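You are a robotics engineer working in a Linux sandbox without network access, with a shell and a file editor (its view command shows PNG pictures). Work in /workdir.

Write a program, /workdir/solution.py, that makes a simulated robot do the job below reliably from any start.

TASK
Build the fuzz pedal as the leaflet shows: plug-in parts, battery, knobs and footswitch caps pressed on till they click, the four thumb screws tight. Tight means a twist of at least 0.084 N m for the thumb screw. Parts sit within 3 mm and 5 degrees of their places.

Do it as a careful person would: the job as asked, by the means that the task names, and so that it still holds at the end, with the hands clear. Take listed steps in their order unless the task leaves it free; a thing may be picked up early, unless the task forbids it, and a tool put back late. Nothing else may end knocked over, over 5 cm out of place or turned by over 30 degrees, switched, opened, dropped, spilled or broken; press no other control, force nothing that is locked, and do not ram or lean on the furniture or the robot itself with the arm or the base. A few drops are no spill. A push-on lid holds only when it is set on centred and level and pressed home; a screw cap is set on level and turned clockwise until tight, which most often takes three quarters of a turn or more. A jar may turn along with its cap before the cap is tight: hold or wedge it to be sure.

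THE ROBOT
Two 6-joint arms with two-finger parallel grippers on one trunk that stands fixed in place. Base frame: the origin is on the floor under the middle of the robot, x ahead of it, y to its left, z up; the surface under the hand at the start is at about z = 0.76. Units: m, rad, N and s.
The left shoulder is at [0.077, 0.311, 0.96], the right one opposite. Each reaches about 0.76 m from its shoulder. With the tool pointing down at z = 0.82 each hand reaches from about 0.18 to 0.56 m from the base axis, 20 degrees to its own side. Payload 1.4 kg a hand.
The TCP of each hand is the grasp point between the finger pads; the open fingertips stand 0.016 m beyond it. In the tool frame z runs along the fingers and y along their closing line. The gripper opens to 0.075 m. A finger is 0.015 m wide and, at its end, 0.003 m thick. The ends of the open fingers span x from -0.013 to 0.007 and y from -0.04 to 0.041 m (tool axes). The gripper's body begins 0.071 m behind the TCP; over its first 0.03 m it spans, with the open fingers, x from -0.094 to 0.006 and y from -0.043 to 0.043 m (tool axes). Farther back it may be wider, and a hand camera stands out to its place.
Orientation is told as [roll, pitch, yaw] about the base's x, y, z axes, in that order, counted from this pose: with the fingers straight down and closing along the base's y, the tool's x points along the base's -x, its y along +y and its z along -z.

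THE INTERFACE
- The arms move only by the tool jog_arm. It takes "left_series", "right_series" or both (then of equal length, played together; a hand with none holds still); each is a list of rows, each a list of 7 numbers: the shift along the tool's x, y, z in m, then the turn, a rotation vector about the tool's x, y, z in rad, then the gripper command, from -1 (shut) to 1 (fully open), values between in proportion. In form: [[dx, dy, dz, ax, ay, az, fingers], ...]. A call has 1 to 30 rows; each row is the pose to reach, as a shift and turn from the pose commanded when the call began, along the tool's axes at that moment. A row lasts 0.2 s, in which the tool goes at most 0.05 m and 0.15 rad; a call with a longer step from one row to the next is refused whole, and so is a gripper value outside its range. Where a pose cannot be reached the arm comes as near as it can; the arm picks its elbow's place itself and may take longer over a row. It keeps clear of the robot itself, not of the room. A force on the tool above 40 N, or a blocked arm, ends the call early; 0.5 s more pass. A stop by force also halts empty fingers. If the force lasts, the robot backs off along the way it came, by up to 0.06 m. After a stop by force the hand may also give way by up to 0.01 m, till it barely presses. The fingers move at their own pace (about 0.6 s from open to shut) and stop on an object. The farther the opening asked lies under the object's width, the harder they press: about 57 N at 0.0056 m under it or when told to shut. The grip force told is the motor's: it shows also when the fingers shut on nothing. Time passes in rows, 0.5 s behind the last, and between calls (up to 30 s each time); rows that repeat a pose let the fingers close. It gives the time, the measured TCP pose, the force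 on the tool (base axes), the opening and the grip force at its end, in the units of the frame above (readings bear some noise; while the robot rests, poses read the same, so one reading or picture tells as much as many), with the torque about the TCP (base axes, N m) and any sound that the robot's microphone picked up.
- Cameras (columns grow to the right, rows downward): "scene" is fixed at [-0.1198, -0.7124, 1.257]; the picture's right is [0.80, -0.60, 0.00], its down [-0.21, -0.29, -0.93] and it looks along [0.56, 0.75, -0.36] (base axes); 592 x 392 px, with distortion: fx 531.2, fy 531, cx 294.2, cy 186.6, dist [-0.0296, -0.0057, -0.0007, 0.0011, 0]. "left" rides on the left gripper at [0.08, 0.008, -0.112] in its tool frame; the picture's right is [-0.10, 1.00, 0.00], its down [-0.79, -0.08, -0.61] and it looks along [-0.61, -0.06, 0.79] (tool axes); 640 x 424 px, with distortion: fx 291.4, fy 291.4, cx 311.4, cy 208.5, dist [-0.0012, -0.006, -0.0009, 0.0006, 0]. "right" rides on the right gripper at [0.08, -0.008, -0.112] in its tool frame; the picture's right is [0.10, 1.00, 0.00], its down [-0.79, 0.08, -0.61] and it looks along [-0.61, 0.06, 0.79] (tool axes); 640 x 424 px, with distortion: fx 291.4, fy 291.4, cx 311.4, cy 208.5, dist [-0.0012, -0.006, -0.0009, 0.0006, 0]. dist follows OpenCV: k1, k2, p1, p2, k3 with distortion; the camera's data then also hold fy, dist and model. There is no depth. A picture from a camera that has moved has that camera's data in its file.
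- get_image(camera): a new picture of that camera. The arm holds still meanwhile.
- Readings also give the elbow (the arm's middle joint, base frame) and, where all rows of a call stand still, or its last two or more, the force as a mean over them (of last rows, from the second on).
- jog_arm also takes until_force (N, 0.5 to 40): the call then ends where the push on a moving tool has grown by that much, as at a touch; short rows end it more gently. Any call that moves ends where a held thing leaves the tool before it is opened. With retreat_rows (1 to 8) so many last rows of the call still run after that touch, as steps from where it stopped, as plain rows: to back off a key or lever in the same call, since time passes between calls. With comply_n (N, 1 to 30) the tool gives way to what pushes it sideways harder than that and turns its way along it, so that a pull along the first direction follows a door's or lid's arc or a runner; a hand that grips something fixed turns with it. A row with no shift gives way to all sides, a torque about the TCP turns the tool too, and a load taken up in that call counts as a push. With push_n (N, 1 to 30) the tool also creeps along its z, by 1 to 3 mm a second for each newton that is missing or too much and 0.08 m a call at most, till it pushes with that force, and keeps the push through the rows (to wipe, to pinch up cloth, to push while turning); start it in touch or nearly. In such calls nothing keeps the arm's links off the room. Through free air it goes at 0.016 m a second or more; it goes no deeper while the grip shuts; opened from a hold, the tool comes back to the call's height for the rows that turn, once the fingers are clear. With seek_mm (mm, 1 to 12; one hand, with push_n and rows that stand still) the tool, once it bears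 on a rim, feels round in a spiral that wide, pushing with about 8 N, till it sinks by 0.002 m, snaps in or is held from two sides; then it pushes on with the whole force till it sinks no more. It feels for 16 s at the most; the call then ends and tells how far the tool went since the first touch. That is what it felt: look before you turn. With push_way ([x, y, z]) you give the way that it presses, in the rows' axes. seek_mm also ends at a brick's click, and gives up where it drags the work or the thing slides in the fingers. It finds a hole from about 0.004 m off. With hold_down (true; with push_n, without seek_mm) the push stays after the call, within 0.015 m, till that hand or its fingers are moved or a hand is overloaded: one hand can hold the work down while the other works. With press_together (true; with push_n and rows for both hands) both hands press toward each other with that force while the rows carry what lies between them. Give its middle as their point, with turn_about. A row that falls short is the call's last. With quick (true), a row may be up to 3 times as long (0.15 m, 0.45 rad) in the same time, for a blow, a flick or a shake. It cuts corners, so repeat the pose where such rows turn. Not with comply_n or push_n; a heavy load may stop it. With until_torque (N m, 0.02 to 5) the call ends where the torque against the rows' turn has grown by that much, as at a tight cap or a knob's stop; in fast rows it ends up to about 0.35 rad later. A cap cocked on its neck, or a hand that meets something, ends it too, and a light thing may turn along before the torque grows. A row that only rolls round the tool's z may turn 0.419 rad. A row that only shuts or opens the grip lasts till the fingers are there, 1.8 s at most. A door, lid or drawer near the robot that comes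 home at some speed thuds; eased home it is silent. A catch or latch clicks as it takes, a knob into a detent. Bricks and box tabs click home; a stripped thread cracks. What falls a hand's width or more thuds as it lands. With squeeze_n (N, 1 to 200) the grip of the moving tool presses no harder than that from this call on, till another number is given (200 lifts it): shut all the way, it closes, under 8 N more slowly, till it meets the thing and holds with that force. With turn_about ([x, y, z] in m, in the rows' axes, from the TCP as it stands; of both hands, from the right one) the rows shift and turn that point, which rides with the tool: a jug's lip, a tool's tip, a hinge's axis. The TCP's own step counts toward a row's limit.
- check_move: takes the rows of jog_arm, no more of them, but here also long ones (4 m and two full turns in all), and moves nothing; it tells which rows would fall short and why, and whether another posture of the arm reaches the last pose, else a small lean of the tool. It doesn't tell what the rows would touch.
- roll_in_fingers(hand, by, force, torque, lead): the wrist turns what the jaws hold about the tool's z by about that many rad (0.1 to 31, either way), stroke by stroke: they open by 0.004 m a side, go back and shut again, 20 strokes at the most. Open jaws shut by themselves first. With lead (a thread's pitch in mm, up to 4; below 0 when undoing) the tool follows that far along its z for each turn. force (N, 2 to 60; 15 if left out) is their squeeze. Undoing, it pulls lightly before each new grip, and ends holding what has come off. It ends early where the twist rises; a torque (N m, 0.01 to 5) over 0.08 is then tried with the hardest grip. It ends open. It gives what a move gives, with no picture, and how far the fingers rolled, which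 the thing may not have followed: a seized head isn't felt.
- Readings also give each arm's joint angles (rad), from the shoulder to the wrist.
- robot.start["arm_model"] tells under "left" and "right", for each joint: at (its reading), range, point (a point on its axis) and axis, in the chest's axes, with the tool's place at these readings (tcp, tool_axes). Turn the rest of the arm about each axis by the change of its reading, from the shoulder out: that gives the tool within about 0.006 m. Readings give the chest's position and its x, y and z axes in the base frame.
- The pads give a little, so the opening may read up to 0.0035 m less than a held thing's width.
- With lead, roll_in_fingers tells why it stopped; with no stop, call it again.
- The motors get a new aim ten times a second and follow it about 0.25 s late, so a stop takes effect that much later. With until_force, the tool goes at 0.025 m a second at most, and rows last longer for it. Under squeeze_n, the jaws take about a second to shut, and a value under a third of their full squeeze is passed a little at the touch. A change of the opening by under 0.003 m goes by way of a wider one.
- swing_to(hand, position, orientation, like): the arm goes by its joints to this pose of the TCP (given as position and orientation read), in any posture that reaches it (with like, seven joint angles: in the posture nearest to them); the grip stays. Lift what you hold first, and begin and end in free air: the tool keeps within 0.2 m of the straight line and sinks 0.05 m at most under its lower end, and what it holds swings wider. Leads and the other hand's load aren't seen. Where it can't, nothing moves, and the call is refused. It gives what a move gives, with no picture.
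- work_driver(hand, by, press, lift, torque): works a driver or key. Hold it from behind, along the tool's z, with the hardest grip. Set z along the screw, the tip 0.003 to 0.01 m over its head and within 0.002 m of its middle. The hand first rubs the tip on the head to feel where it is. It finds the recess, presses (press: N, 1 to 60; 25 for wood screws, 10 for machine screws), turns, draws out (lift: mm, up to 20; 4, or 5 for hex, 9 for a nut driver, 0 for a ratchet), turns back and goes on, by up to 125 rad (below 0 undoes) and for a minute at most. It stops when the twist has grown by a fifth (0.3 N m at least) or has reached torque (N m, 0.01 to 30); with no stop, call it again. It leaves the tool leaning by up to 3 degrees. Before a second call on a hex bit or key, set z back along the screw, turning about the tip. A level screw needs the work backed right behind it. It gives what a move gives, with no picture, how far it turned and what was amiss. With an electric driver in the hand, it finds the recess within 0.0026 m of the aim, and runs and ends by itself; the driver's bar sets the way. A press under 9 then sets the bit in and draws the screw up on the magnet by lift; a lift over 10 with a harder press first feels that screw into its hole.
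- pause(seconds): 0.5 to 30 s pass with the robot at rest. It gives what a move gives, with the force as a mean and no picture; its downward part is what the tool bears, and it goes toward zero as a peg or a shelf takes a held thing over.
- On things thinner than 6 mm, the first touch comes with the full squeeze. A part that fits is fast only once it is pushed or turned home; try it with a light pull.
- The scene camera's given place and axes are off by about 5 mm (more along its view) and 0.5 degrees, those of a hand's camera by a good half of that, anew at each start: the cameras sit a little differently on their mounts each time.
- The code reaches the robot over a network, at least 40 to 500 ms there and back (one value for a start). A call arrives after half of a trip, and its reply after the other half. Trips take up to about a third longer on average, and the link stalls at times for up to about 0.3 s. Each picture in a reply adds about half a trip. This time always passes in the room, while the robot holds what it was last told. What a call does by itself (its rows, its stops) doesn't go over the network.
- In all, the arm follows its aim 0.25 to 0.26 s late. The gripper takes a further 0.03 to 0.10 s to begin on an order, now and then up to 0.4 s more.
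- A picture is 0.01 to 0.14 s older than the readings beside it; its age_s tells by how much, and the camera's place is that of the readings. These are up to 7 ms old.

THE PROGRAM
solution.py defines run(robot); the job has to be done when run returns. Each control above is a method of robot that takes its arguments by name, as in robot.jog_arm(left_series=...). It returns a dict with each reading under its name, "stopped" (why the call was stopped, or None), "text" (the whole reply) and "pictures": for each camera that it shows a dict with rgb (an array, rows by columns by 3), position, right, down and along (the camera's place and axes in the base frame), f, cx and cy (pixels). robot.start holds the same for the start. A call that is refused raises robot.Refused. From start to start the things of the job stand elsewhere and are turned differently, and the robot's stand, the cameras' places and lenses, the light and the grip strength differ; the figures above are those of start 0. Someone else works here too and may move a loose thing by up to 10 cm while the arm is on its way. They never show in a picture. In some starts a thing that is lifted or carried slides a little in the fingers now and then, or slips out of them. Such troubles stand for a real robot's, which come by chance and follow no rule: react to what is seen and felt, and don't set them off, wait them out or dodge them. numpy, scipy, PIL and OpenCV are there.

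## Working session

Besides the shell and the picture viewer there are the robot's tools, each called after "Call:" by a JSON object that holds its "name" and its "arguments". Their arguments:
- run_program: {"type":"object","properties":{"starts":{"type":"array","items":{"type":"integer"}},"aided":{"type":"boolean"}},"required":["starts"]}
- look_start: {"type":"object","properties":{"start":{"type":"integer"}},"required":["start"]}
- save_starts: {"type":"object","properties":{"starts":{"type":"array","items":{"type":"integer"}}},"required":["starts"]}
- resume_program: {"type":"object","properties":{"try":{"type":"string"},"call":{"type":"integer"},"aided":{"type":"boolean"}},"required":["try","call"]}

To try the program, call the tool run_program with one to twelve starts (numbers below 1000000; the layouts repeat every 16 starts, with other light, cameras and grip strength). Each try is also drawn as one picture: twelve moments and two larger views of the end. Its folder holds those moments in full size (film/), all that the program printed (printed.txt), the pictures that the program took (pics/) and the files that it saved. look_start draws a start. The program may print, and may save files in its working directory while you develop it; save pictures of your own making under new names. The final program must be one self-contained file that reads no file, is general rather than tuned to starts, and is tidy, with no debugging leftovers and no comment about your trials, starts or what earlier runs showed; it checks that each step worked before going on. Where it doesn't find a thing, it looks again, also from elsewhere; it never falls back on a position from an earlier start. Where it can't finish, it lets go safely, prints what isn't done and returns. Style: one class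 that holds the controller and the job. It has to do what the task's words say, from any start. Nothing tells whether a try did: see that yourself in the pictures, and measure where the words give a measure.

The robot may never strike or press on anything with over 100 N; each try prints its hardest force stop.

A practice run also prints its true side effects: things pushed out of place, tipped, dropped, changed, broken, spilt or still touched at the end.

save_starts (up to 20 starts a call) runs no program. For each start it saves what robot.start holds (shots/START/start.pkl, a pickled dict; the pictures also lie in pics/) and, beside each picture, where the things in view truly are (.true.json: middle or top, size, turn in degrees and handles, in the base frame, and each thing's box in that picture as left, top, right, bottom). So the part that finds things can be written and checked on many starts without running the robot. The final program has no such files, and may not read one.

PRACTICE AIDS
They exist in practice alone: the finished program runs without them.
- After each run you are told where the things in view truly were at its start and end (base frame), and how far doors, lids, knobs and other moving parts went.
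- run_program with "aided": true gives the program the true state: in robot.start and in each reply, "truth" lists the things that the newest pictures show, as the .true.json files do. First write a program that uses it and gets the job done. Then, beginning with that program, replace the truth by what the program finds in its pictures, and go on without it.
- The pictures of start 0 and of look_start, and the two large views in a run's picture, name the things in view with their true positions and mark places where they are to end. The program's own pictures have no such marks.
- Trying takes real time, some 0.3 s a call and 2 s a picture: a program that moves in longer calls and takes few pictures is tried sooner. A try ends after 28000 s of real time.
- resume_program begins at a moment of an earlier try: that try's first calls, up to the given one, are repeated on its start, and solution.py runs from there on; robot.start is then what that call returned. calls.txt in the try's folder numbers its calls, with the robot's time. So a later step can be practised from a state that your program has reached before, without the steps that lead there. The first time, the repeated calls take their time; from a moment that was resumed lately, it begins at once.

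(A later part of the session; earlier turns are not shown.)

View /workdir/v/sc1.png

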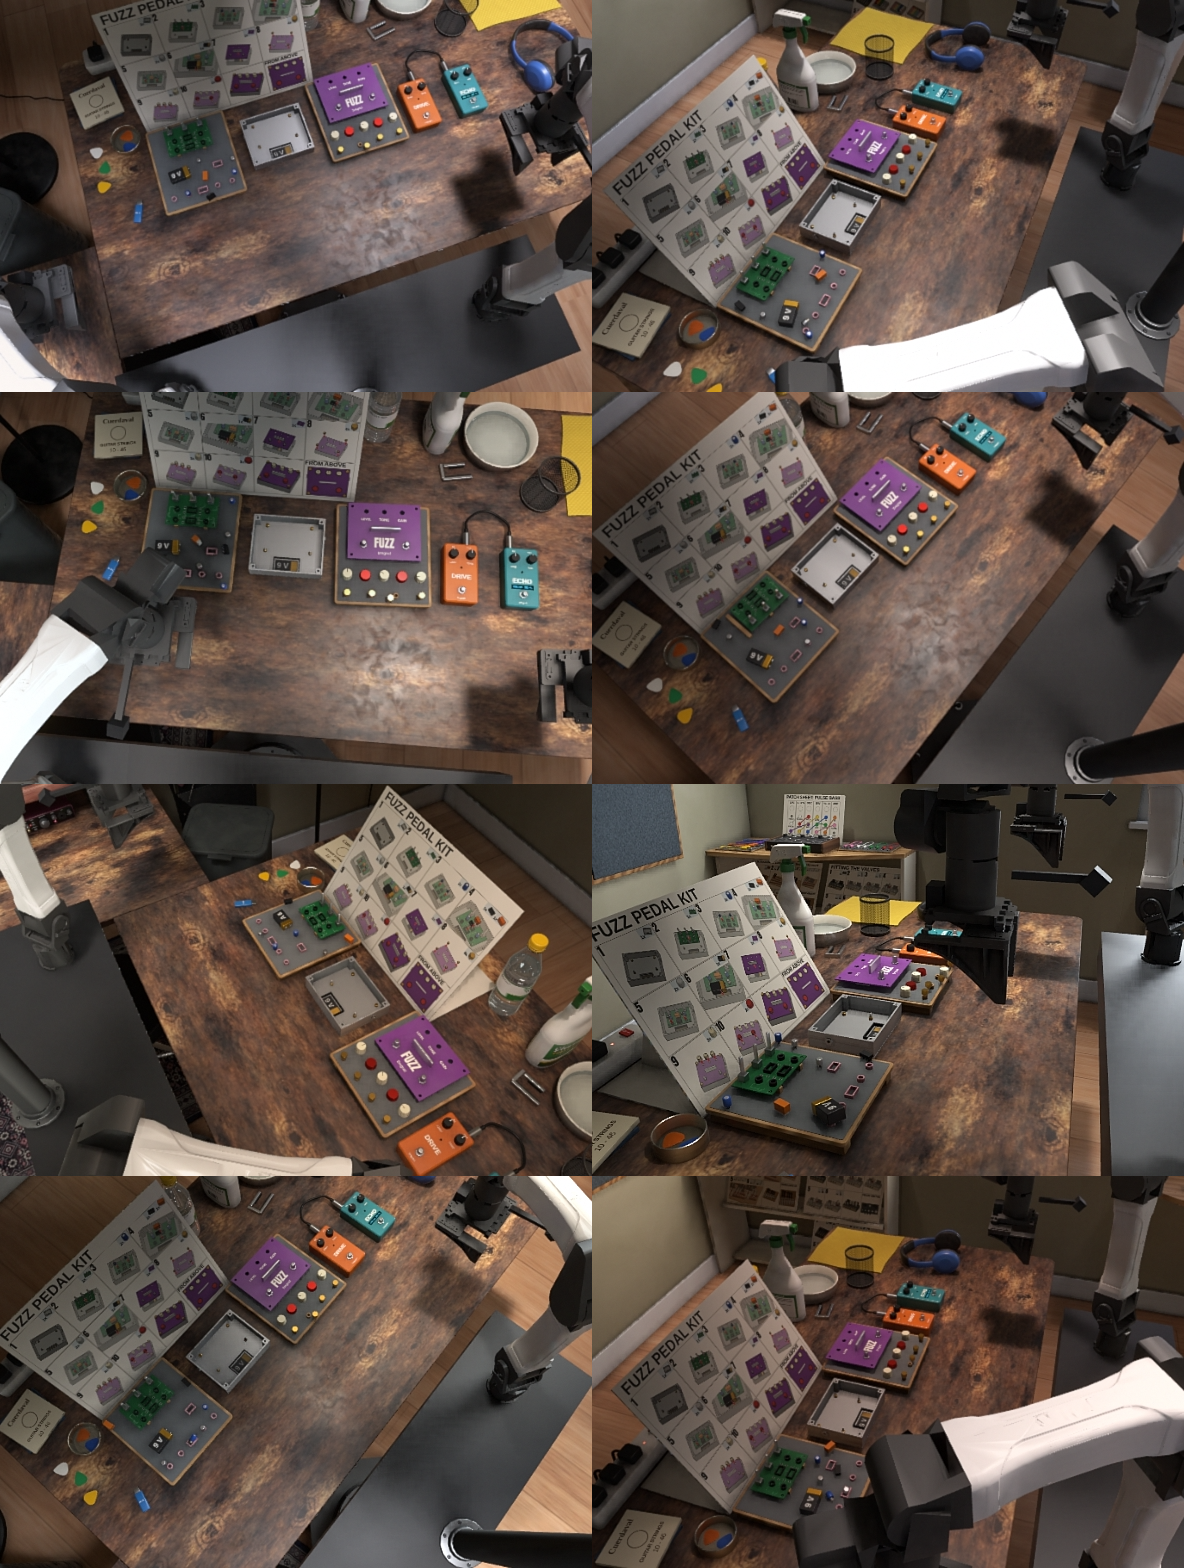

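Call:
{"name": "look_start", "arguments": {"start": 13}}

```text
clock: 0.0
left_position: [0.2962, 0.1528, 0.9827]
left_orientation: [-0.009, 0.0, -0.004]
left_ft_force: [0.1, 0.2, 0.6]
left_ft_torque: [-0.02, 0.01, 0.01]
left_width: 0.0751
left_gripper_force: 0.0
left_joint angles: [0.48, 0.164, 0.0, 1.635, 1.337, 1.562, 0.476]
left_elbow: [0.1142, 0.2707, 1.2191]
right_position: [0.2711, -0.4507, 1.0101]
right_orientation: [-0.014, -0.005, -0.003]
right_ft_force: [0.4, 0.7, 0.4]
right_ft_torque: [0.04, 0.06, 0.0]
right_width: 0.0748
right_gripper_force: 0.0
right_joint angles: [-0.529, 0.087, 0.0, 1.613, 1.429, 1.58, -0.524]
right_elbow: [0.0953, -0.3224, 1.226]
chest position: [-0.0001, 0.0001, 0.96]
chest axes: [[1.0, 0.0, 0.0], [0.0, 1.0, 0.0], [0.0, 0.0, 1.0]]
pictures: runs/002_start13/pics/000_scene.png, runs/002_start13/pics/000_right.png, runs/002_start13/pics/000_left.png
```

```bash
cd /workdir; python3 -c "
import json,pickle
for i in range(6,16):
    seen={}
    for c in ['scene','left','right']:
        for t in json.load(open(f'shots/{i}/pics/000_{c}.true.json'))['things']:
            seen[(t['name'],tuple(t['centre']))]=t
    print('== start',i, '; '.join(f\"{t['name'].split()[-1][:5]} {t['centre']} {t['yaw']:.0f}/{t['tilt']}\" for t in seen.values() if 'knob' not in t['name'] and ('screw' not in t['name'] or t['tilt']>0)))
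"
```

```text
== start 6 board [0.618, 0.178, 0.817] -90/0; panel [0.606, -0.218, 0.805] -90/0; trans [0.489, 0.246, 0.794] -90/0; trans [0.545, 0.146, 0.793] 44/0; capac [0.497, 0.203, 0.795] -5/0; capac [0.602, 0.104, 0.795] 6/0; chip [0.473, 0.145, 0.791] 94/69; relay [0.536, 0.11, 0.795] 38/8; batte [0.538, 0.218, 0.795] -86/0
== start 7 board [0.618, 0.178, 0.817] -90/0; panel [0.6, -0.216, 0.805] -89/0; trans [0.654, 0.102, 0.793] -108/0; trans [0.592, 0.099, 0.793] 157/0; capac [0.467, 0.137, 0.795] 93/0; capac [0.489, 0.11, 0.796] -90/0; chip [0.537, 0.163, 0.791] 55/0; relay [0.557, 0.11, 0.794] -155/0; batte [0.538, 0.218, 0.795] -86/0
== start 8 board [0.618, 0.178, 0.817] -90/0; panel [0.606, -0.218, 0.805] -90/0; trans [0.538, 0.094, 0.793] 93/0; capac [0.489, 0.212, 0.796] -90/0; capac [0.505, 0.099, 0.795] 67/0; chip [0.468, 0.166, 0.791] 110/69; relay [0.516, 0.164, 0.794] -15/0; batte [0.538, 0.218, 0.795] -86/0; cap [0.516, -0.182, 0.791] -90/0
== start 9 board [0.618, 0.178, 0.817] -90/0; panel [0.606, -0.218, 0.805] -90/0; trans [0.573, 0.255, 0.793] -40/0; trans [0.498, 0.232, 0.791] 160/90; capac [0.477, 0.253, 0.795] 175/0; capac [0.542, 0.094, 0.795] -89/0; chip [0.622, 0.257, 0.791] 163/0; relay [0.52, 0.138, 0.794] -109/0; batte [0.533, 0.231, 0.795] -74/0
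== start 10 board [0.618, 0.178, 0.817] -90/0; panel [0.603, -0.21, 0.805] -88/0; trans [0.573, 0.101, 0.793] -72/0; trans [0.504, 0.15, 0.793] -93/0; capac [0.646, 0.1, 0.795] -48/0; capac [0.466, 0.097, 0.795] 30/0; chip [0.543, 0.104, 0.791] 18/69; relay [0.556, 0.161, 0.796] -125/90; batte [0.538, 0.218, 0.795] -86/0
== start 11 board [0.619, 0.147, 0.817] 88/0; panel [0.596, -0.208, 0.805] -90/0; trans [0.615, 0.236, 0.793] -164/0; trans [0.489, 0.144, 0.794] -90/0; capac [0.559, 0.091, 0.795] -122/0; capac [0.521, 0.119, 0.795] 103/0; chip [0.655, 0.234, 0.791] 102/0; relay [0.548, 0.163, 0.794] 95/0; batte [0.536, 0.228, 0.795] -162/0
== start 12 board [0.618, 0.178, 0.817] -90/0; panel [0.606, -0.218, 0.805] -90/0; trans [0.474, 0.208, 0.793] 50/0; trans [0.575, 0.09, 0.793] -80/0; capac [0.544, 0.167, 0.795] -107/0; capac [0.485, 0.155, 0.795] -83/0; chip [0.577, 0.266, 0.791] 167/0; relay [0.64, 0.096, 0.794] 104/0; batte [0.538, 0.218, 0.795] -86/0
== start 13 board [0.618, 0.178, 0.817] -90/0; panel [0.602, -0.214, 0.805] -90/0; trans [0.562, 0.13, 0.793] -99/0; trans [0.624, 0.094, 0.793] -31/0; capac [0.635, 0.262, 0.795] 59/0; capac [0.655, 0.092, 0.795] 73/0; chip [0.502, 0.089, 0.791] -22/0; relay [0.56, 0.246, 0.794] -17/0; batte [0.497, 0.236, 0.799] -36/12
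== start 14 board [0.618, 0.178, 0.817] -90/0; panel [0.606, -0.218, 0.805] -90/0; trans [0.502, 0.249, 0.793] 22/0; trans [0.489, 0.144, 0.794] -90/0; capac [0.514, 0.108, 0.795] -119/0; capac [0.489, 0.174, 0.796] -168/67; chip [0.583, 0.093, 0.791] 177/0; relay [0.645, 0.265, 0.794] -174/0; batte [0.538, 0.218, 0.795] -86/0
== start 15 board [0.618, 0.178, 0.817] -90/0; panel [0.606, -0.218, 0.805] -90/0; trans [0.542, 0.169, 0.793] -97/0; trans [0.489, 0.177, 0.793] 139/14; capac [0.512, 0.196, 0.791] -131/90; capac [0.564, 0.131, 0.795] 118/0; chip [0.52, 0.139, 0.791] -66/0; relay [0.554, 0.095, 0.794] -111/0; batte [0.538, 0.218, 0.795] -86/0
```

View /workdir/runs/002_start13/pics/000_scene.png

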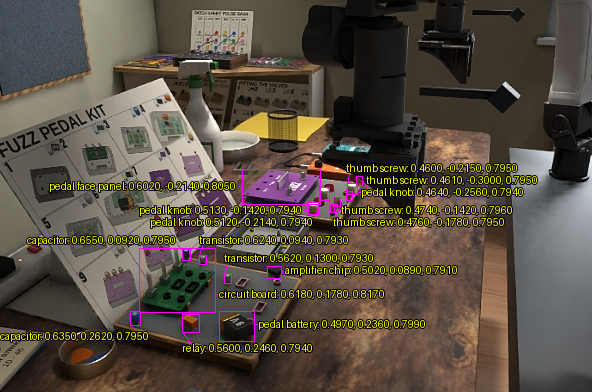

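View /workdir/shots/13/pics/000_left.png

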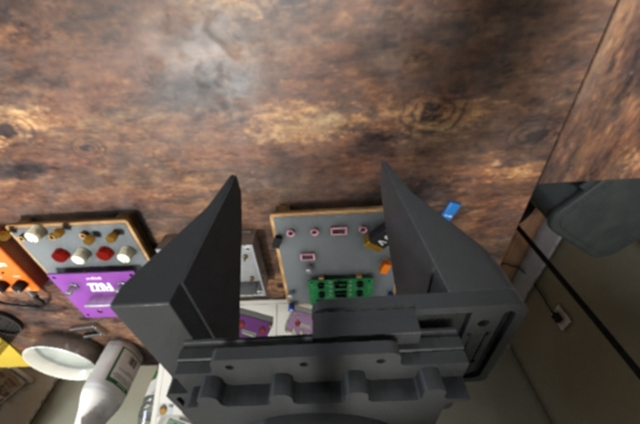

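```bash
cd /workdir; mkdir -p dev; cat > dev/kin.py <<'EOF'
import numpy as np
from scipy.spatial.transform import Rotation as Rot
R0=np.diag([-1.,1.,-1.])
def rv(v): return Rot.from_rotvec(np.asarray(v,float)).as_matrix()
def lg(R): return Rot.from_matrix(R).as_rotvec()
def rpy2R(o): return Rot.from_euler('xyz',o).as_matrix()@R0
def R2rpy(R): return Rot.from_matrix(R@R0.T).as_euler('xyz')
def skew(a): return np.array([[0,-a[2],a[1]],[a[2],0,-a[0]],[-a[1],a[0],0]])
class Arm:
    def __init__(s,start,side):
        m=start['arm_model'][side]; idx=[0,1,3,4,5,6]
        s.idx=idx
        s.q0=np.array(m['at'])[idx]; s.rng=np.array(m['range'])[idx]
        c=np.array(start['chest position'])
        s.pt=np.array(m['point'])[idx]+c; s.ax=np.array(m['axis'])[idx]
        s.ax/=np.linalg.norm(s.ax,axis=1)[:,None]
        s.K=[skew(a) for a in s.ax]; s.K2=[k@k for k in s.K]
        s.p=np.array(m['tcp'])+c; u,_,v=np.linalg.svd(np.array(m['tool_axes']).T); s.R=u@v
    def fk(s,q,jac=False):
        R=np.eye(3); t=np.zeros(3); A=[];P=[]
        for i in range(6):
            A.append(R@s.ax[i]); P.append(R@s.pt[i]+t)
            d=q[i]-s.q0[i]; Ri=np.eye(3)+np.sin(d)*s.K[i]+(1-np.cos(d))*s.K2[i]
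            t=t+R@(s.pt[i]-Ri@s.pt[i]); R=R@Ri
        p=R@s.p+t; Rt=R@s.R
        if not jac: return p,Rt
        A=np.array(A);P=np.array(P)
        return p,Rt,np.vstack([np.cross(A,p-P).T,A.T])
    def ik(s,p,R,q=None,it=60,margin=0.03):
        q=np.array(s.q0 if q is None else q,float)
        lo=s.rng[:,0]+margin; hi=s.rng[:,1]-margin; lo[2]=0.3
        for _ in range(it):
            pp,RR,J=s.fk(q,True)
            e=np.r_[p-pp,0.2*lg(R@RR.T)]; J=J.copy(); J[3:]*=0.2
            if np.linalg.norm(e)<2e-5: break
            dq=np.linalg.solve(J.T@J+1e-5*np.eye(6),J.T@e)
            q=np.clip(q+dq*min(1,0.4/np.abs(dq).max()),lo,hi)
        return q,np.linalg.norm(e)
EOF
python3 -c "
import sys;sys.path.insert(0,'dev')
from kin import *
import pickle
d=pickle.load(open('shots/0/start.pkl','rb'))
L=Arm(d,'left');Rr=Arm(d,'right')
print(L.fk(L.q0),rpy2R(d['left_orientation']))
d2=pickle.load(open('shots/13/start.pkl','rb'))
print(L.fk(np.array(d2['left_joint angles'])[L.idx]),d2['left_position'])
for A,name in((L,'L'),(Rr,'R')):
  for p in [(0.58,-0.02,0.80),(0.63,0.04,0.81),(0.63,-0.08,0.81),(0.53,0.04,0.81),(0.53,-0.08,0.81),(0.618,0.178,0.82),(0.655,0.09,0.795),(0.606,-0.218,0.815),(0.477,-0.146,0.8)]:
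    p=np.array(p); az=np.arctan2(*(p-A.pt[0])[[1,0]])
    out=[]
    for yaw in [0,45,90,110,-45,-90,-110]:
      for tilt in range(0,70,2):
        R=rv([0,0,az])@rv([0,-np.radians(tilt),0])@rv([0,0,np.radians(yaw)])@R0
        q,e=A.ik(p,R)
        if e<1e-4 and q[2]>0.6: out.append((yaw,tilt)); break
    print(name,p,round(np.degrees(az)),out)
"

```

```text
(array([0.2648, 0.4614, 0.9812]), array([[-9.99991995e-01, -3.99942354e-03, -1.16394814e-04],
       [-4.00024348e-03,  9.99958383e-01,  8.19945871e-03],
       [ 8.35968617e-05,  8.19985868e-03, -9.99966377e-01]])) [[-9.99992000e-01 -3.99982733e-03 -3.59994180e-05]
 [-3.99998933e-03  9.99951501e-01  8.99980650e-03]
 [ 0.00000000e+00  8.99987850e-03 -9.99959500e-01]]
(array([0.29620496, 0.15252045, 0.98303833]), array([[-9.99991365e-01,  4.06370410e-03,  8.69316711e-04],
       [ 4.05442689e-03,  9.99937492e-01, -1.04199152e-02],
       [-9.11605823e-04, -1.04163006e-02, -9.99945333e-01]])) [0.2962, 0.1528, 0.9827]
L [ 0.58 -0.02  0.8 ] -32 [(0, 32), (45, 30), (90, 22), (110, 18), (-45, 30), (-90, 22), (-110, 18)]
L [0.63 0.04 0.81] -25 [(0, 36), (45, 34), (90, 26), (110, 24), (-45, 34), (-90, 26), (-110, 24)]
L [ 0.63 -0.08  0.81] -34 [(0, 52), (45, 50), (90, 42), (110, 38), (-45, 50), (-90, 42), (-110, 38)]
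L [0.53 0.04 0.81] -29 [(0, 16), (45, 12), (90, 6), (110, 2), (-45, 12), (-90, 6), (-110, 2)]
L [ 0.53 -0.08  0.81] -39 [(0, 32), (45, 28), (90, 22), (110, 18), (-45, 28), (-90, 22), (-110, 18)]
L [0.618 0.178 0.82 ] -12 [(0, 24), (45, 22), (90, 14), (110, 10), (-45, 22), (-90, 14), (-110, 10)]
L [0.655 0.09  0.795] -19 [(0, 38), (45, 34), (90, 28), (110, 24), (-45, 34), (-90, 28), (-110, 24)]
L [ 0.606 -0.218  0.815] -43 []
L [ 0.477 -0.146  0.8  ] -47 [(0, 32), (45, 30), (90, 22), (110, 18), (-45, 30), (-90, 22), (-110, 18)]
R [ 0.58 -0.02  0.8 ] 28 [(0, 28), (45, 24), (90, 18), (110, 14), (-45, 24), (-90, 18), (-110, 14)]
R [0.63 0.04 0.81] 31 [(0, 46), (45, 44), (90, 36), (110, 32), (-45, 44), (-90, 36), (-110, 32)]
R [ 0.63 -0.08  0.81] 21 [(0, 32), (45, 30), (90, 24), (110, 20), (-45, 30), (-90, 24), (-110, 20)]
R [0.53 0.04 0.81] 36 [(0, 26), (45, 22), (90, 16), (110, 12), (-45, 22), (-90, 16), (-110, 12)]
R [ 0.53 -0.08  0.81] 25 [(0, 12), (45, 8), (90, 2), (110, 0), (-45, 8), (-90, 2), (-110, 0)]
R [0.618 0.178 0.82 ] 41 [(45, 68), (90, 62), (110, 58), (-45, 68), (-90, 62), (-110, 58)]
R [0.655 0.09  0.795] 33 [(0, 60), (45, 58), (90, 52), (110, 48), (-45, 58), (-90, 52), (-110, 48)]
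R [ 0.606 -0.218  0.815] 9 [(0, 20), (45, 16), (90, 10), (110, 6), (-45, 16), (-90, 10), (-110, 6)]
R [ 0.477 -0.146  0.8  ] 20 [(0, 0), (45, 0), (90, 0), (110, 0), (-45, 0), (-90, 0), (-110, 0)]
```

```bash
cd /workdir; cat > dev/base.py <<'EOF'
import numpy as np, pickle, time
from kin import *
class Ctl:
    def __init__(s,robot,start=None):
        s.r=robot; s.last=robot.start
        st=start or robot.start
        s.arm={h:Arm(st,h) for h in('left','right')}
        s.cmd={h:s.pose(h) for h in s.arm}
        s.grip={h:1.0 for h in s.arm}
        s.log=[]
    def pose(s,h): return np.array(s.last[h+'_position']),rpy2R(s.last[h+'_orientation'])
    def q(s,h): return np.array(s.last[h+'_joint angles'])[[0,1,3,4,5,6]]
    def move(s,h,p,R=None,v=0.035,w=0.12,g=None,hold=0,**kw):
        p0,Rc=s.cmd[h]; R=Rc if R is None else R; p=np.array(p,float)
        if g is not None: s.grip[h]=g
        d=Rc.T@(p-p0); a=lg(Rc.T@R)
        n=int(max(1,np.ceil(np.linalg.norm(d)/v),np.ceil(np.linalg.norm(a)/w)))
        if n+hold>30:
            s.move(h,(p+p0)/2,Rc@rv(a/2),v,w,**kw); return s.move(h,p,R,v,w,hold=hold,**kw)
        rows=[[*(d*k/n),*(a*k/n),s.grip[h]] for k in range(1,n+1)]; rows+=[rows[-1]]*hold
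        s.last=s.r.jog_arm(**{h+'_series':[[float(x) for x in r] for r in rows]},**kw)
        s.cmd[h]=(p,R)
        if s.last['stopped']: print('STOPPED',s.last['stopped']); s.cmd[h]=s.pose(h)
        return s.last
    def err(s,h,p,R):
        pm,Rm=s.pose(h); return np.round((pm-p)*1000,1),np.round(np.degrees(lg(Rm@R.T)),1)
    def snap(s,cam,tag=''):
        r=s.r.get_image(camera=cam); s.log.append((tag,cam,r,s.last)); return r
    def save(s,name='log.pkl'): pickle.dump(s.log,open(name,'wb'))
    def tilted(s,h,p,tilt,yaw=0):
        az=np.arctan2(*(np.array(p)-s.arm[h].pt[0])[[1,0]])
        return rv([0,0,az])@rv([0,-np.radians(tilt),0])@rv([0,0,np.radians(yaw)])@R0
EOF
cat > solution.py <<'EOF'
import sys,os
sys.path.insert(0,'/workdir/dev')
from base import *
def run(robot):
    print(os.getcwd())
    c=Ctl(robot)
    def go(h,p,tilt,yaw=0,tag=''):
        p=np.array(p);R=c.tilted(h,p,tilt,yaw)
        q,e=c.arm[h].ik(p,R,c.q(h))
        if e>1e-3: print('unreach',p,tilt,yaw); return
        r=c.move(h,p,R,hold=1); print(h,p,tilt,yaw,c.err(h,p,R),r[h+'_ft_force'],list(r['pictures'].keys()) if r.get('pictures') else None)
        return c.snap(h,tag)
    r=go('left',(0.45,0.2,0.98),20); print(r['text'],r.keys()); print(c.last['text'])
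    go('left',(0.58,0.18,0.95),30)
    go('left',(0.66,0.19,1.00),50)
    go('left',(0.68,0.17,0.95),55)
    go('left',(0.66,0.12,0.90),50)
    go('left',(0.62,0.19,0.87),30)
    go('left',(0.54,0.2,0.84),10)
    go('left',(0.54,0.12,0.84),14)
    go('left',(0.50,0.15,0.95),14)
    go('left',(0.58,0.02,0.90),35)
    go('left',(0.58,0.0,0.83),32)
    go('left',(0.45,0.2,0.98),20)
    go('left',(0.3,0.35,0.98),0)
    go('right',(0.45,-0.2,0.98),20)
    go('right',(0.66,-0.08,1.00),50)
    go('right',(0.69,-0.05,0.96),60)
    go('right',(0.66,-0.05,0.89),50)
    go('right',(0.6,-0.02,0.85),35)
    go('right',(0.56,-0.15,0.92),25)
    go('right',(0.62,-0.21,0.87),25)
    go('right',(0.53,-0.21,0.84),10)
    go('right',(0.45,-0.2,0.98),20)
    c.save()
EOF
```

```text
(no output)
```

Call:
{"name": "run_program", "arguments": {"starts": [10], "aided": true}}

```text
start 10: the program ran to its end; ended at 43 s after 42 calls; force stops 0; side effects: none; picture: runs/003_start10/film.png
truly, at the start (base frame, m): circuit board middle [0.618, 0.178, 0.817], turned -90.0 degrees; pedal face panel middle [0.603, -0.21, 0.805], turned -88.0 degrees; transistor middle [0.573, 0.101, 0.793], turned -72.0 degrees; transistor middle [0.504, 0.15, 0.793], turned -93.0 degrees; capacitor middle [0.646, 0.1, 0.795], turned -48.0 degrees; capacitor middle [0.466, 0.097, 0.795], turned 30.0 degrees; amplifier chip middle [0.543, 0.104, 0.791], turned 18.0 degrees; relay middle [0.556, 0.161, 0.796], turned -125.0 degrees; pedal battery middle [0.538, 0.218, 0.795], turned -86.0 degrees; thumb screw middle [0.471, -0.143, 0.796], turned -178.0 degrees; thumb screw middle [0.473, -0.191, 0.796], turned -178.0 degrees; thumb screw middle [0.467, -0.227, 0.795], turned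 59.0 degrees; thumb screw middle [0.476, -0.287, 0.796], turned -178.0 degrees; pedal knob middle [0.51, -0.142, 0.794], turned -88.0 degrees; pedal knob middle [0.513, -0.213, 0.794], turned -38.0 degrees; pedal knob middle [0.515, -0.285, 0.794], turned 12.0 degrees
truly, at the end (base frame, m): circuit board middle [0.618, 0.178, 0.817], turned -90.0 degrees; pedal face panel middle [0.603, -0.21, 0.805], turned -88.0 degrees; transistor middle [0.573, 0.101, 0.793], turned -72.0 degrees; transistor middle [0.504, 0.15, 0.793], turned -93.0 degrees; capacitor middle [0.646, 0.1, 0.795], turned -48.0 degrees; capacitor middle [0.466, 0.097, 0.795], turned 30.0 degrees; amplifier chip middle [0.543, 0.104, 0.791], turned 18.0 degrees; relay middle [0.556, 0.161, 0.796], turned -125.0 degrees; pedal battery middle [0.538, 0.218, 0.795], turned -86.0 degrees; thumb screw middle [0.471, -0.143, 0.796], turned -178.0 degrees; thumb screw middle [0.473, -0.191, 0.796], turned -178.0 degrees; thumb screw middle [0.467, -0.227, 0.795], turned 59.0 degrees; pedal knob middle [0.51, -0.142, 0.794], turned -88.0 degrees; pedal knob middle [0.513, -0.213, 0.794], turned -38.0 degrees; pedal knob middle [0.515, -0.285, 0.794], turned 12.0 degrees; footswitch cap middle [0.511, -0.177, 0.791], turned -88.0 degrees
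_ft_torque: [0.02, -0.05, 0.02]
right_width: 0.075
right_gripper_force: 0.0
right_joint angles: [-0.574, 0.087, 0.0, 1.731, 1.321, 1.583, -0.569]
right_elbow: [0.0964, -0.3212, 1.2228]
left joints allow a turn about the tool's z of: [2.094, -2.094]
chest position: [-0.0001, -0.0001, 0.9599]
chest axes: [[1.0, 0.0, 0.0], [0.0, 1.0, 0.0], [0.0, 0.0, 1.0]]
left [0.58 0.18 0.95] 30 0 (array([-5.9, -2.1,  0.8]), array([ 0.1,  0.6, -0.1])) [-2.5, 0.7, -1.0] None
left [0.66 0.19 1.  ] 50 0 (array([-5.7, -2. , -0.6]), array([ 0.1,  0.9, -0.1])) [-6.4, 0.5, -2.1] None
left [0.68 0.17 0.95] 55 0 (array([0.9, 2.1, 7.8]), array([-0.2, -0.4,  0.4])) [1.5, -0.2, 1.4] None
left [0.66 0.12 0.9 ] 50 0 (array([ 1.2,  1.1, 10.1]), array([-0.4, -0.9,  0.2])) [0.2, 0.1, 0.6] None
left [0.62 0.19 0.87] 30 0 (array([-2.1, -2. ,  4.7]), array([-0.1, -0.7, -0.2])) [-2.8, -0.1, -0.4] None
left [0.54 0.2  0.84] 10 0 (array([4.7, 0.9, 7.5]), array([-0.2, -1.5,  0.2])) [2.0, 0.5, 1.4] None
left [0.54 0.12 0.84] 14 0 (array([-3.3,  2. ,  4.9]), array([ 0. ,  0.4, -0.1])) [-5.6, 2.6, -0.6] None
left [0.5  0.15 0.95] 14 0 (array([ -1.4,  -1.9, -10.2]), array([ 0.2,  0.9, -0.5])) [0.0, -0.4, -1.7] None
left [0.58 0.02 0.9 ] 35 0 (array([-2.8,  3.1,  1.6]), array([-0. ,  0.7,  0.3])) [-8.4, 5.3, -2.4] None
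left [0.58 0.   0.83] 32 0 (array([-3.4,  3.3,  1.1]), array([0.2, 0.8, 0.2])) [-6.2, 4.5, -0.4] None
left [0.45 0.2  0.98] 20 0 (array([ 4.4, -3.9, -4. ]), array([ 0. , -0.4,  0.1])) [2.8, -2.2, 0.7] None
left [0.3  0.35 0.98] 0 0 (array([ 5.5, -1.7, -1.4]), array([ 0.2, -0.3,  0.1])) [3.6, 0.4, 0.7] None
right [ 0.45 -0.2   0.98] 20 0 (array([-5. , -1.9, -0.4]), array([0. , 0.7, 0.1])) [-4.6, -1.3, -2.2] None
unreach [ 0.66 -0.08  1.  ] 50 0
right [ 0.69 -0.05  0.96] 60 0 (array([-2.4, -3.2,  2.2]), array([ 0.3,  0.4, -0.3])) [-1.4, -0.2, -0.4] None
right [ 0.66 -0.05  0.89] 50 0 (array([ 4.8, -3.1, 11.4]), array([ 0.7, -1.4, -0.5])) [-9.1, -3.5, 0.1] None
right [ 0.6  -0.02  0.85] 35 0 (array([ 3.7, -3. ,  6.2]), array([ 0.6, -0.9, -0.2])) [-4.2, -1.8, 0.0] None
right [ 0.56 -0.15  0.92] 25 0 (array([ 1.3,  1.2, -7.2]), array([-0.2,  0.2,  0.1])) [3.5, 0.2, 0.7] None
right [ 0.62 -0.21  0.87] 25 0 (array([ 1.1,  2.7, 11.4]), array([ 0.1, -1.4,  0.2])) [1.8, -0.1, 2.2] None
right [ 0.53 -0.21  0.84] 10 0 (array([ 3.3, -3. , -8. ]), array([-0.3,  0.2, -0.4])) [3.3, 1.1, -1.3] None
right [ 0.45 -0.2   0.98] 20 0 (array([ 5.4, -1.6, -2.5]), array([ 0.1, -0.4, -0.2])) [1.8, 0.4, 1.0] None
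```

```bash
cd /workdir; ls runs/003_start10 runs/003_start10/pics | head -70 | tr '\n' ' '; head -50 runs/003_start10/printed.txt; head -8 runs/003_start10/calls.txt
```

```text
runs/003_start10: calls.txt film film.png log.pkl pics printed.txt solution.py  runs/003_start10/pics: 000_left.json 000_left.png 000_right.json 000_right.png 000_scene.json 000_scene.png 002_left.json 002_left.png 004_left.json 004_left.png 007_left.json 007_left.png 009_left.json 009_left.png 011_left.json 011_left.png 014_left.json 014_left.png 016_left.json 016_left.png 018_left.json 018_left.png 021_left.json 021_left.png 023_left.json 023_left.png 025_left.json 025_left.png 028_left.json 028_left.png 030_left.json 030_left.png 033_right.json 033_right.png 035_right.json 035_right.png 037_right.json 037_right.png 040_right.json 040_right.png 042_right.json 042_right.png 044_right.json 044_right.png 047_right.json 047_right.png 049_right.json 049_right.png /workdir/runs/003_start10
left [0.45 0.2  0.98] 20 0 (array([-5.9, -1. ,  0.6]), array([0.4, 0.7, 0.6])) [-4.1, 1.1, -2.1] None
taken dict_keys(['stopped', 'text', 'taken', 'truth', 'pictures'])
clock: 1.9
left_position: [0.4441, 0.199, 0.9806]
left_orientation: [0.004, -0.335, -0.242]
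left_ft_force: [-4.1, 1.1, -2.1]
left_ft_torque: [0.01, 0.02, 0.01]
left_width: 0.0751
left_gripper_force: 0.1
left_joint angles: [0.258, 0.339, 0.0, 1.419, 1.047, 1.58, 0.016]
left_elbow: [0.1633, 0.2726, 1.2129]
right_position: [0.2632, -0.4618, 0.9812]
right_orientation: [-0.012, 0.005, -0.005]
right_ft_force: [0.2, 0.1, 0.7]
right_ft_torque: [0.02, -0.05, 0.02]
right_width: 0.075
right_gripper_force: 0.0
right_joint angles: [-0.574, 0.087, 0.0, 1.731, 1.321, 1.583, -0.569]
right_elbow: [0.0964, -0.3212, 1.2228]
left joints allow a turn about the tool's z of: [2.094, -2.094]
chest position: [-0.0001, -0.0001, 0.9599]
chest axes: [[1.0, 0.0, 0.0], [0.0, 1.0, 0.0], [0.0, 0.0, 1.0]]
left [0.58 0.18 0.95] 30 0 (array([-5.9, -2.1,  0.8]), array([ 0.1,  0.6, -0.1])) [-2.5, 0.7, -1.0] None
left [0.66 0.19 1.  ] 50 0 (array([-5.7, -2. , -0.6]), array([ 0.1,  0.9, -0.1])) [-6.4, 0.5, -2.1] None
left [0.68 0.17 0.95] 55 0 (array([0.9, 2.1, 7.8]), array([-0.2, -0.4,  0.4])) [1.5, -0.2, 1.4] None
left [0.66 0.12 0.9 ] 50 0 (array([ 1.2,  1.1, 10.1]), array([-0.4, -0.9,  0.2])) [0.2, 0.1, 0.6] None
left [0.62 0.19 0.87] 30 0 (array([-2.1, -2. ,  4.7]), array([-0.1, -0.7, -0.2])) [-2.8, -0.1, -0.4] None
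left [0.54 0.2  0.84] 10 0 (array([4.7, 0.9, 7.5]), array([-0.2, -1.5,  0.2])) [2.0, 0.5, 1.4] None
left [0.54 0.12 0.84] 14 0 (array([-3.3,  2. ,  4.9]), array([ 0. ,  0.4, -0.1])) [-5.6, 2.6, -0.6] None
left [0.5  0.15 0.95] 14 0 (array([ -1.4,  -1.9, -10.2]), array([ 0.2,  0.9, -0.5])) [0.0, -0.4, -1.7] None
left [0.58 0.02 0.9 ] 35 0 (array([-2.8,  3.1,  1.6]), array([-0. ,  0.7,  0.3])) [-8.4, 5.3, -2.4] None
left [0.58 0.   0.83] 32 0 (array([-3.4,  3.3,  1.1]), array([0.2, 0.8, 0.2])) [-6.2, 4.5, -0.4] None
left [0.45 0.2  0.98] 20 0 (array([ 4.4, -3.9, -4. ]), array([ 0. , -0.4,  0.1])) [2.8, -2.2, 0.7] None
left [0.3  0.35 0.98] 0 0 (array([ 5.5, -1.7, -1.4]), array([ 0.2, -0.3,  0.1])) [3.6, 0.4, 0.7] None
right [ 0.45 -0.2   0.98] 20 0 (array([-5. , -1.9, -0.4]), array([0. , 0.7, 0.1])) [-4.6, -1.3, -2.2] None
unreach [ 0.66 -0.08  1.  ] 50 0
right [ 0.69 -0.05  0.96] 60 0 (array([-2.4, -3.2,  2.2]), array([ 0.3,  0.4, -0.3])) [-1.4, -0.2, -0.4] None
right [ 0.66 -0.05  0.89] 50 0 (array([ 4.8, -3.1, 11.4]), array([ 0.7, -1.4, -0.5])) [-9.1, -3.5, 0.1] None
right [ 0.6  -0.02  0.85] 35 0 (array([ 3.7, -3. ,  6.2]), array([ 0.6, -0.9, -0.2])) [-4.2, -1.8, 0.0] None
right [ 0.56 -0.15  0.92] 25 0 (array([ 1.3,  1.2, -7.2]), array([-0.2,  0.2,  0.1])) [3.5, 0.2, 0.7] None
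right [ 0.62 -0.21  0.87] 25 0 (array([ 1.1,  2.7, 11.4]), array([ 0.1, -1.4,  0.2])) [1.8, -0.1, 2.2] None
right [ 0.53 -0.21  0.84] 10 0 (array([ 3.3, -3. , -8. ]), array([-0.3,  0.2, -0.4])) [3.3, 1.1, -1.3] None
right [ 0.45 -0.2   0.98] 20 0 (array([ 5.4, -1.6, -2.5]), array([ 0.1, -0.4, -0.2])) [1.8, 0.4, 1.0] None
1 1.9 s jog_arm
2 2.0 s get_image
3 3.8 s jog_arm
4 3.9 s get_image
5 5.5 s jog_arm
6 5.6 s get_image
7 7.0 s jog_arm
8 7.2 s get_image
```

```bash
cd /workdir; cat > dev/mont.py <<'EOF'
import sys,cv2,numpy as np,glob
# mont.py out dir cols scale ids...   (pictures turned upright)
out,d,cols,sc=sys.argv[1],sys.argv[2],int(sys.argv[3]),float(sys.argv[4])
ims=[]
for a in sys.argv[5:]:
    crop=None
    if ':' in a: a,c=a.split(':'); crop=[int(x) for x in c.split(',')]
    f=sorted(glob.glob(f'{d}/pics/{int(a):03d}_*.png'))[0]; im=cv2.imread(f)
    if 'scene' not in f: im=im[::-1,::-1]
    if crop: im=im[crop[1]:crop[3],crop[0]:crop[2]]
    im=cv2.resize(im,None,fx=sc,fy=sc,interpolation=cv2.INTER_CUBIC)
    cv2.putText(im,a,(3,14),0,0.5,(0,255,255),1); ims.append(im)
H=max(i.shape[0] for i in ims);W=max(i.shape[1] for i in ims)
ims=[np.pad(i,((0,H-i.shape[0]),(0,W-i.shape[1]),(0,0))) for i in ims]
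while len(ims)%cols: ims.append(ims[0]*0)
cv2.imwrite(out,np.vstack([np.hstack(ims[i:i+cols]) for i in range(0,len(ims),cols)]))
EOF
python3 dev/mont.py v/a.png runs/003_start10 2 1 7 9 11 33 35 14
```

```text
(no output)
```

View /workdir/v/a.png

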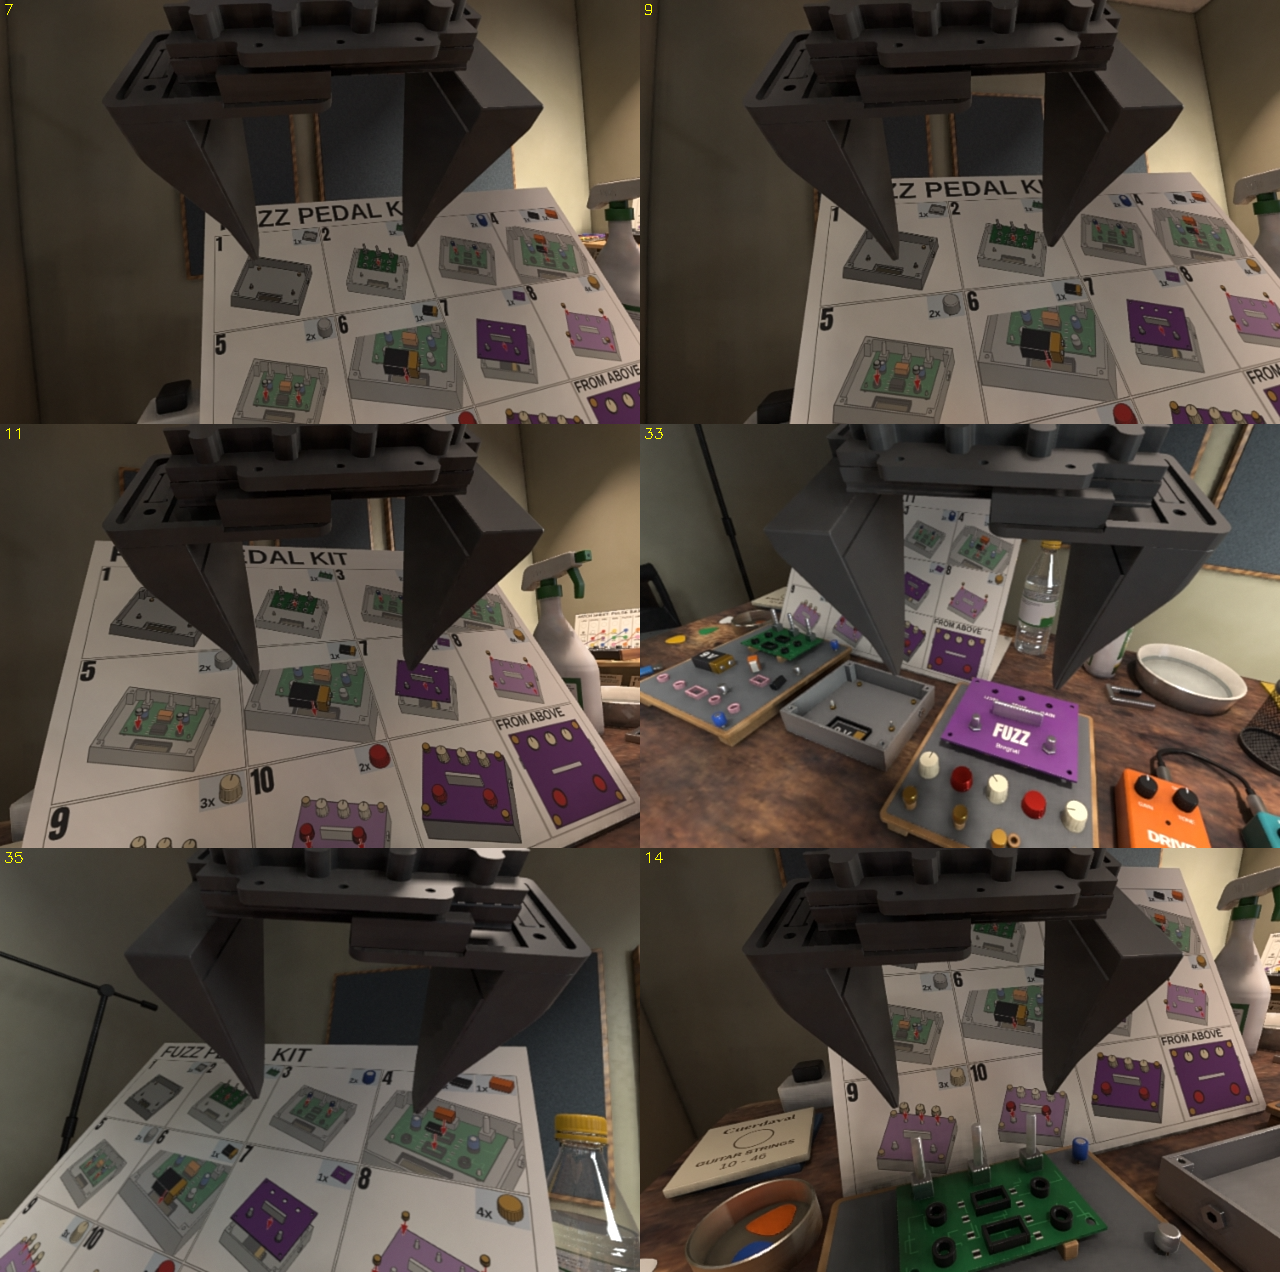

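```bash
cd /workdir; python3 dev/mont.py v/a.png runs/003_start10 2 3.5 11:70,230,250,360 11:235,215,415,345 35:360,215,540,345 35:240,215,420,345 11:410,290,640,424 9:310,195,490,325;  python3 dev/mont.py v/b.png runs/003_start10 2 1 16 18 23 25 44 47
```

```text
(no output)
```

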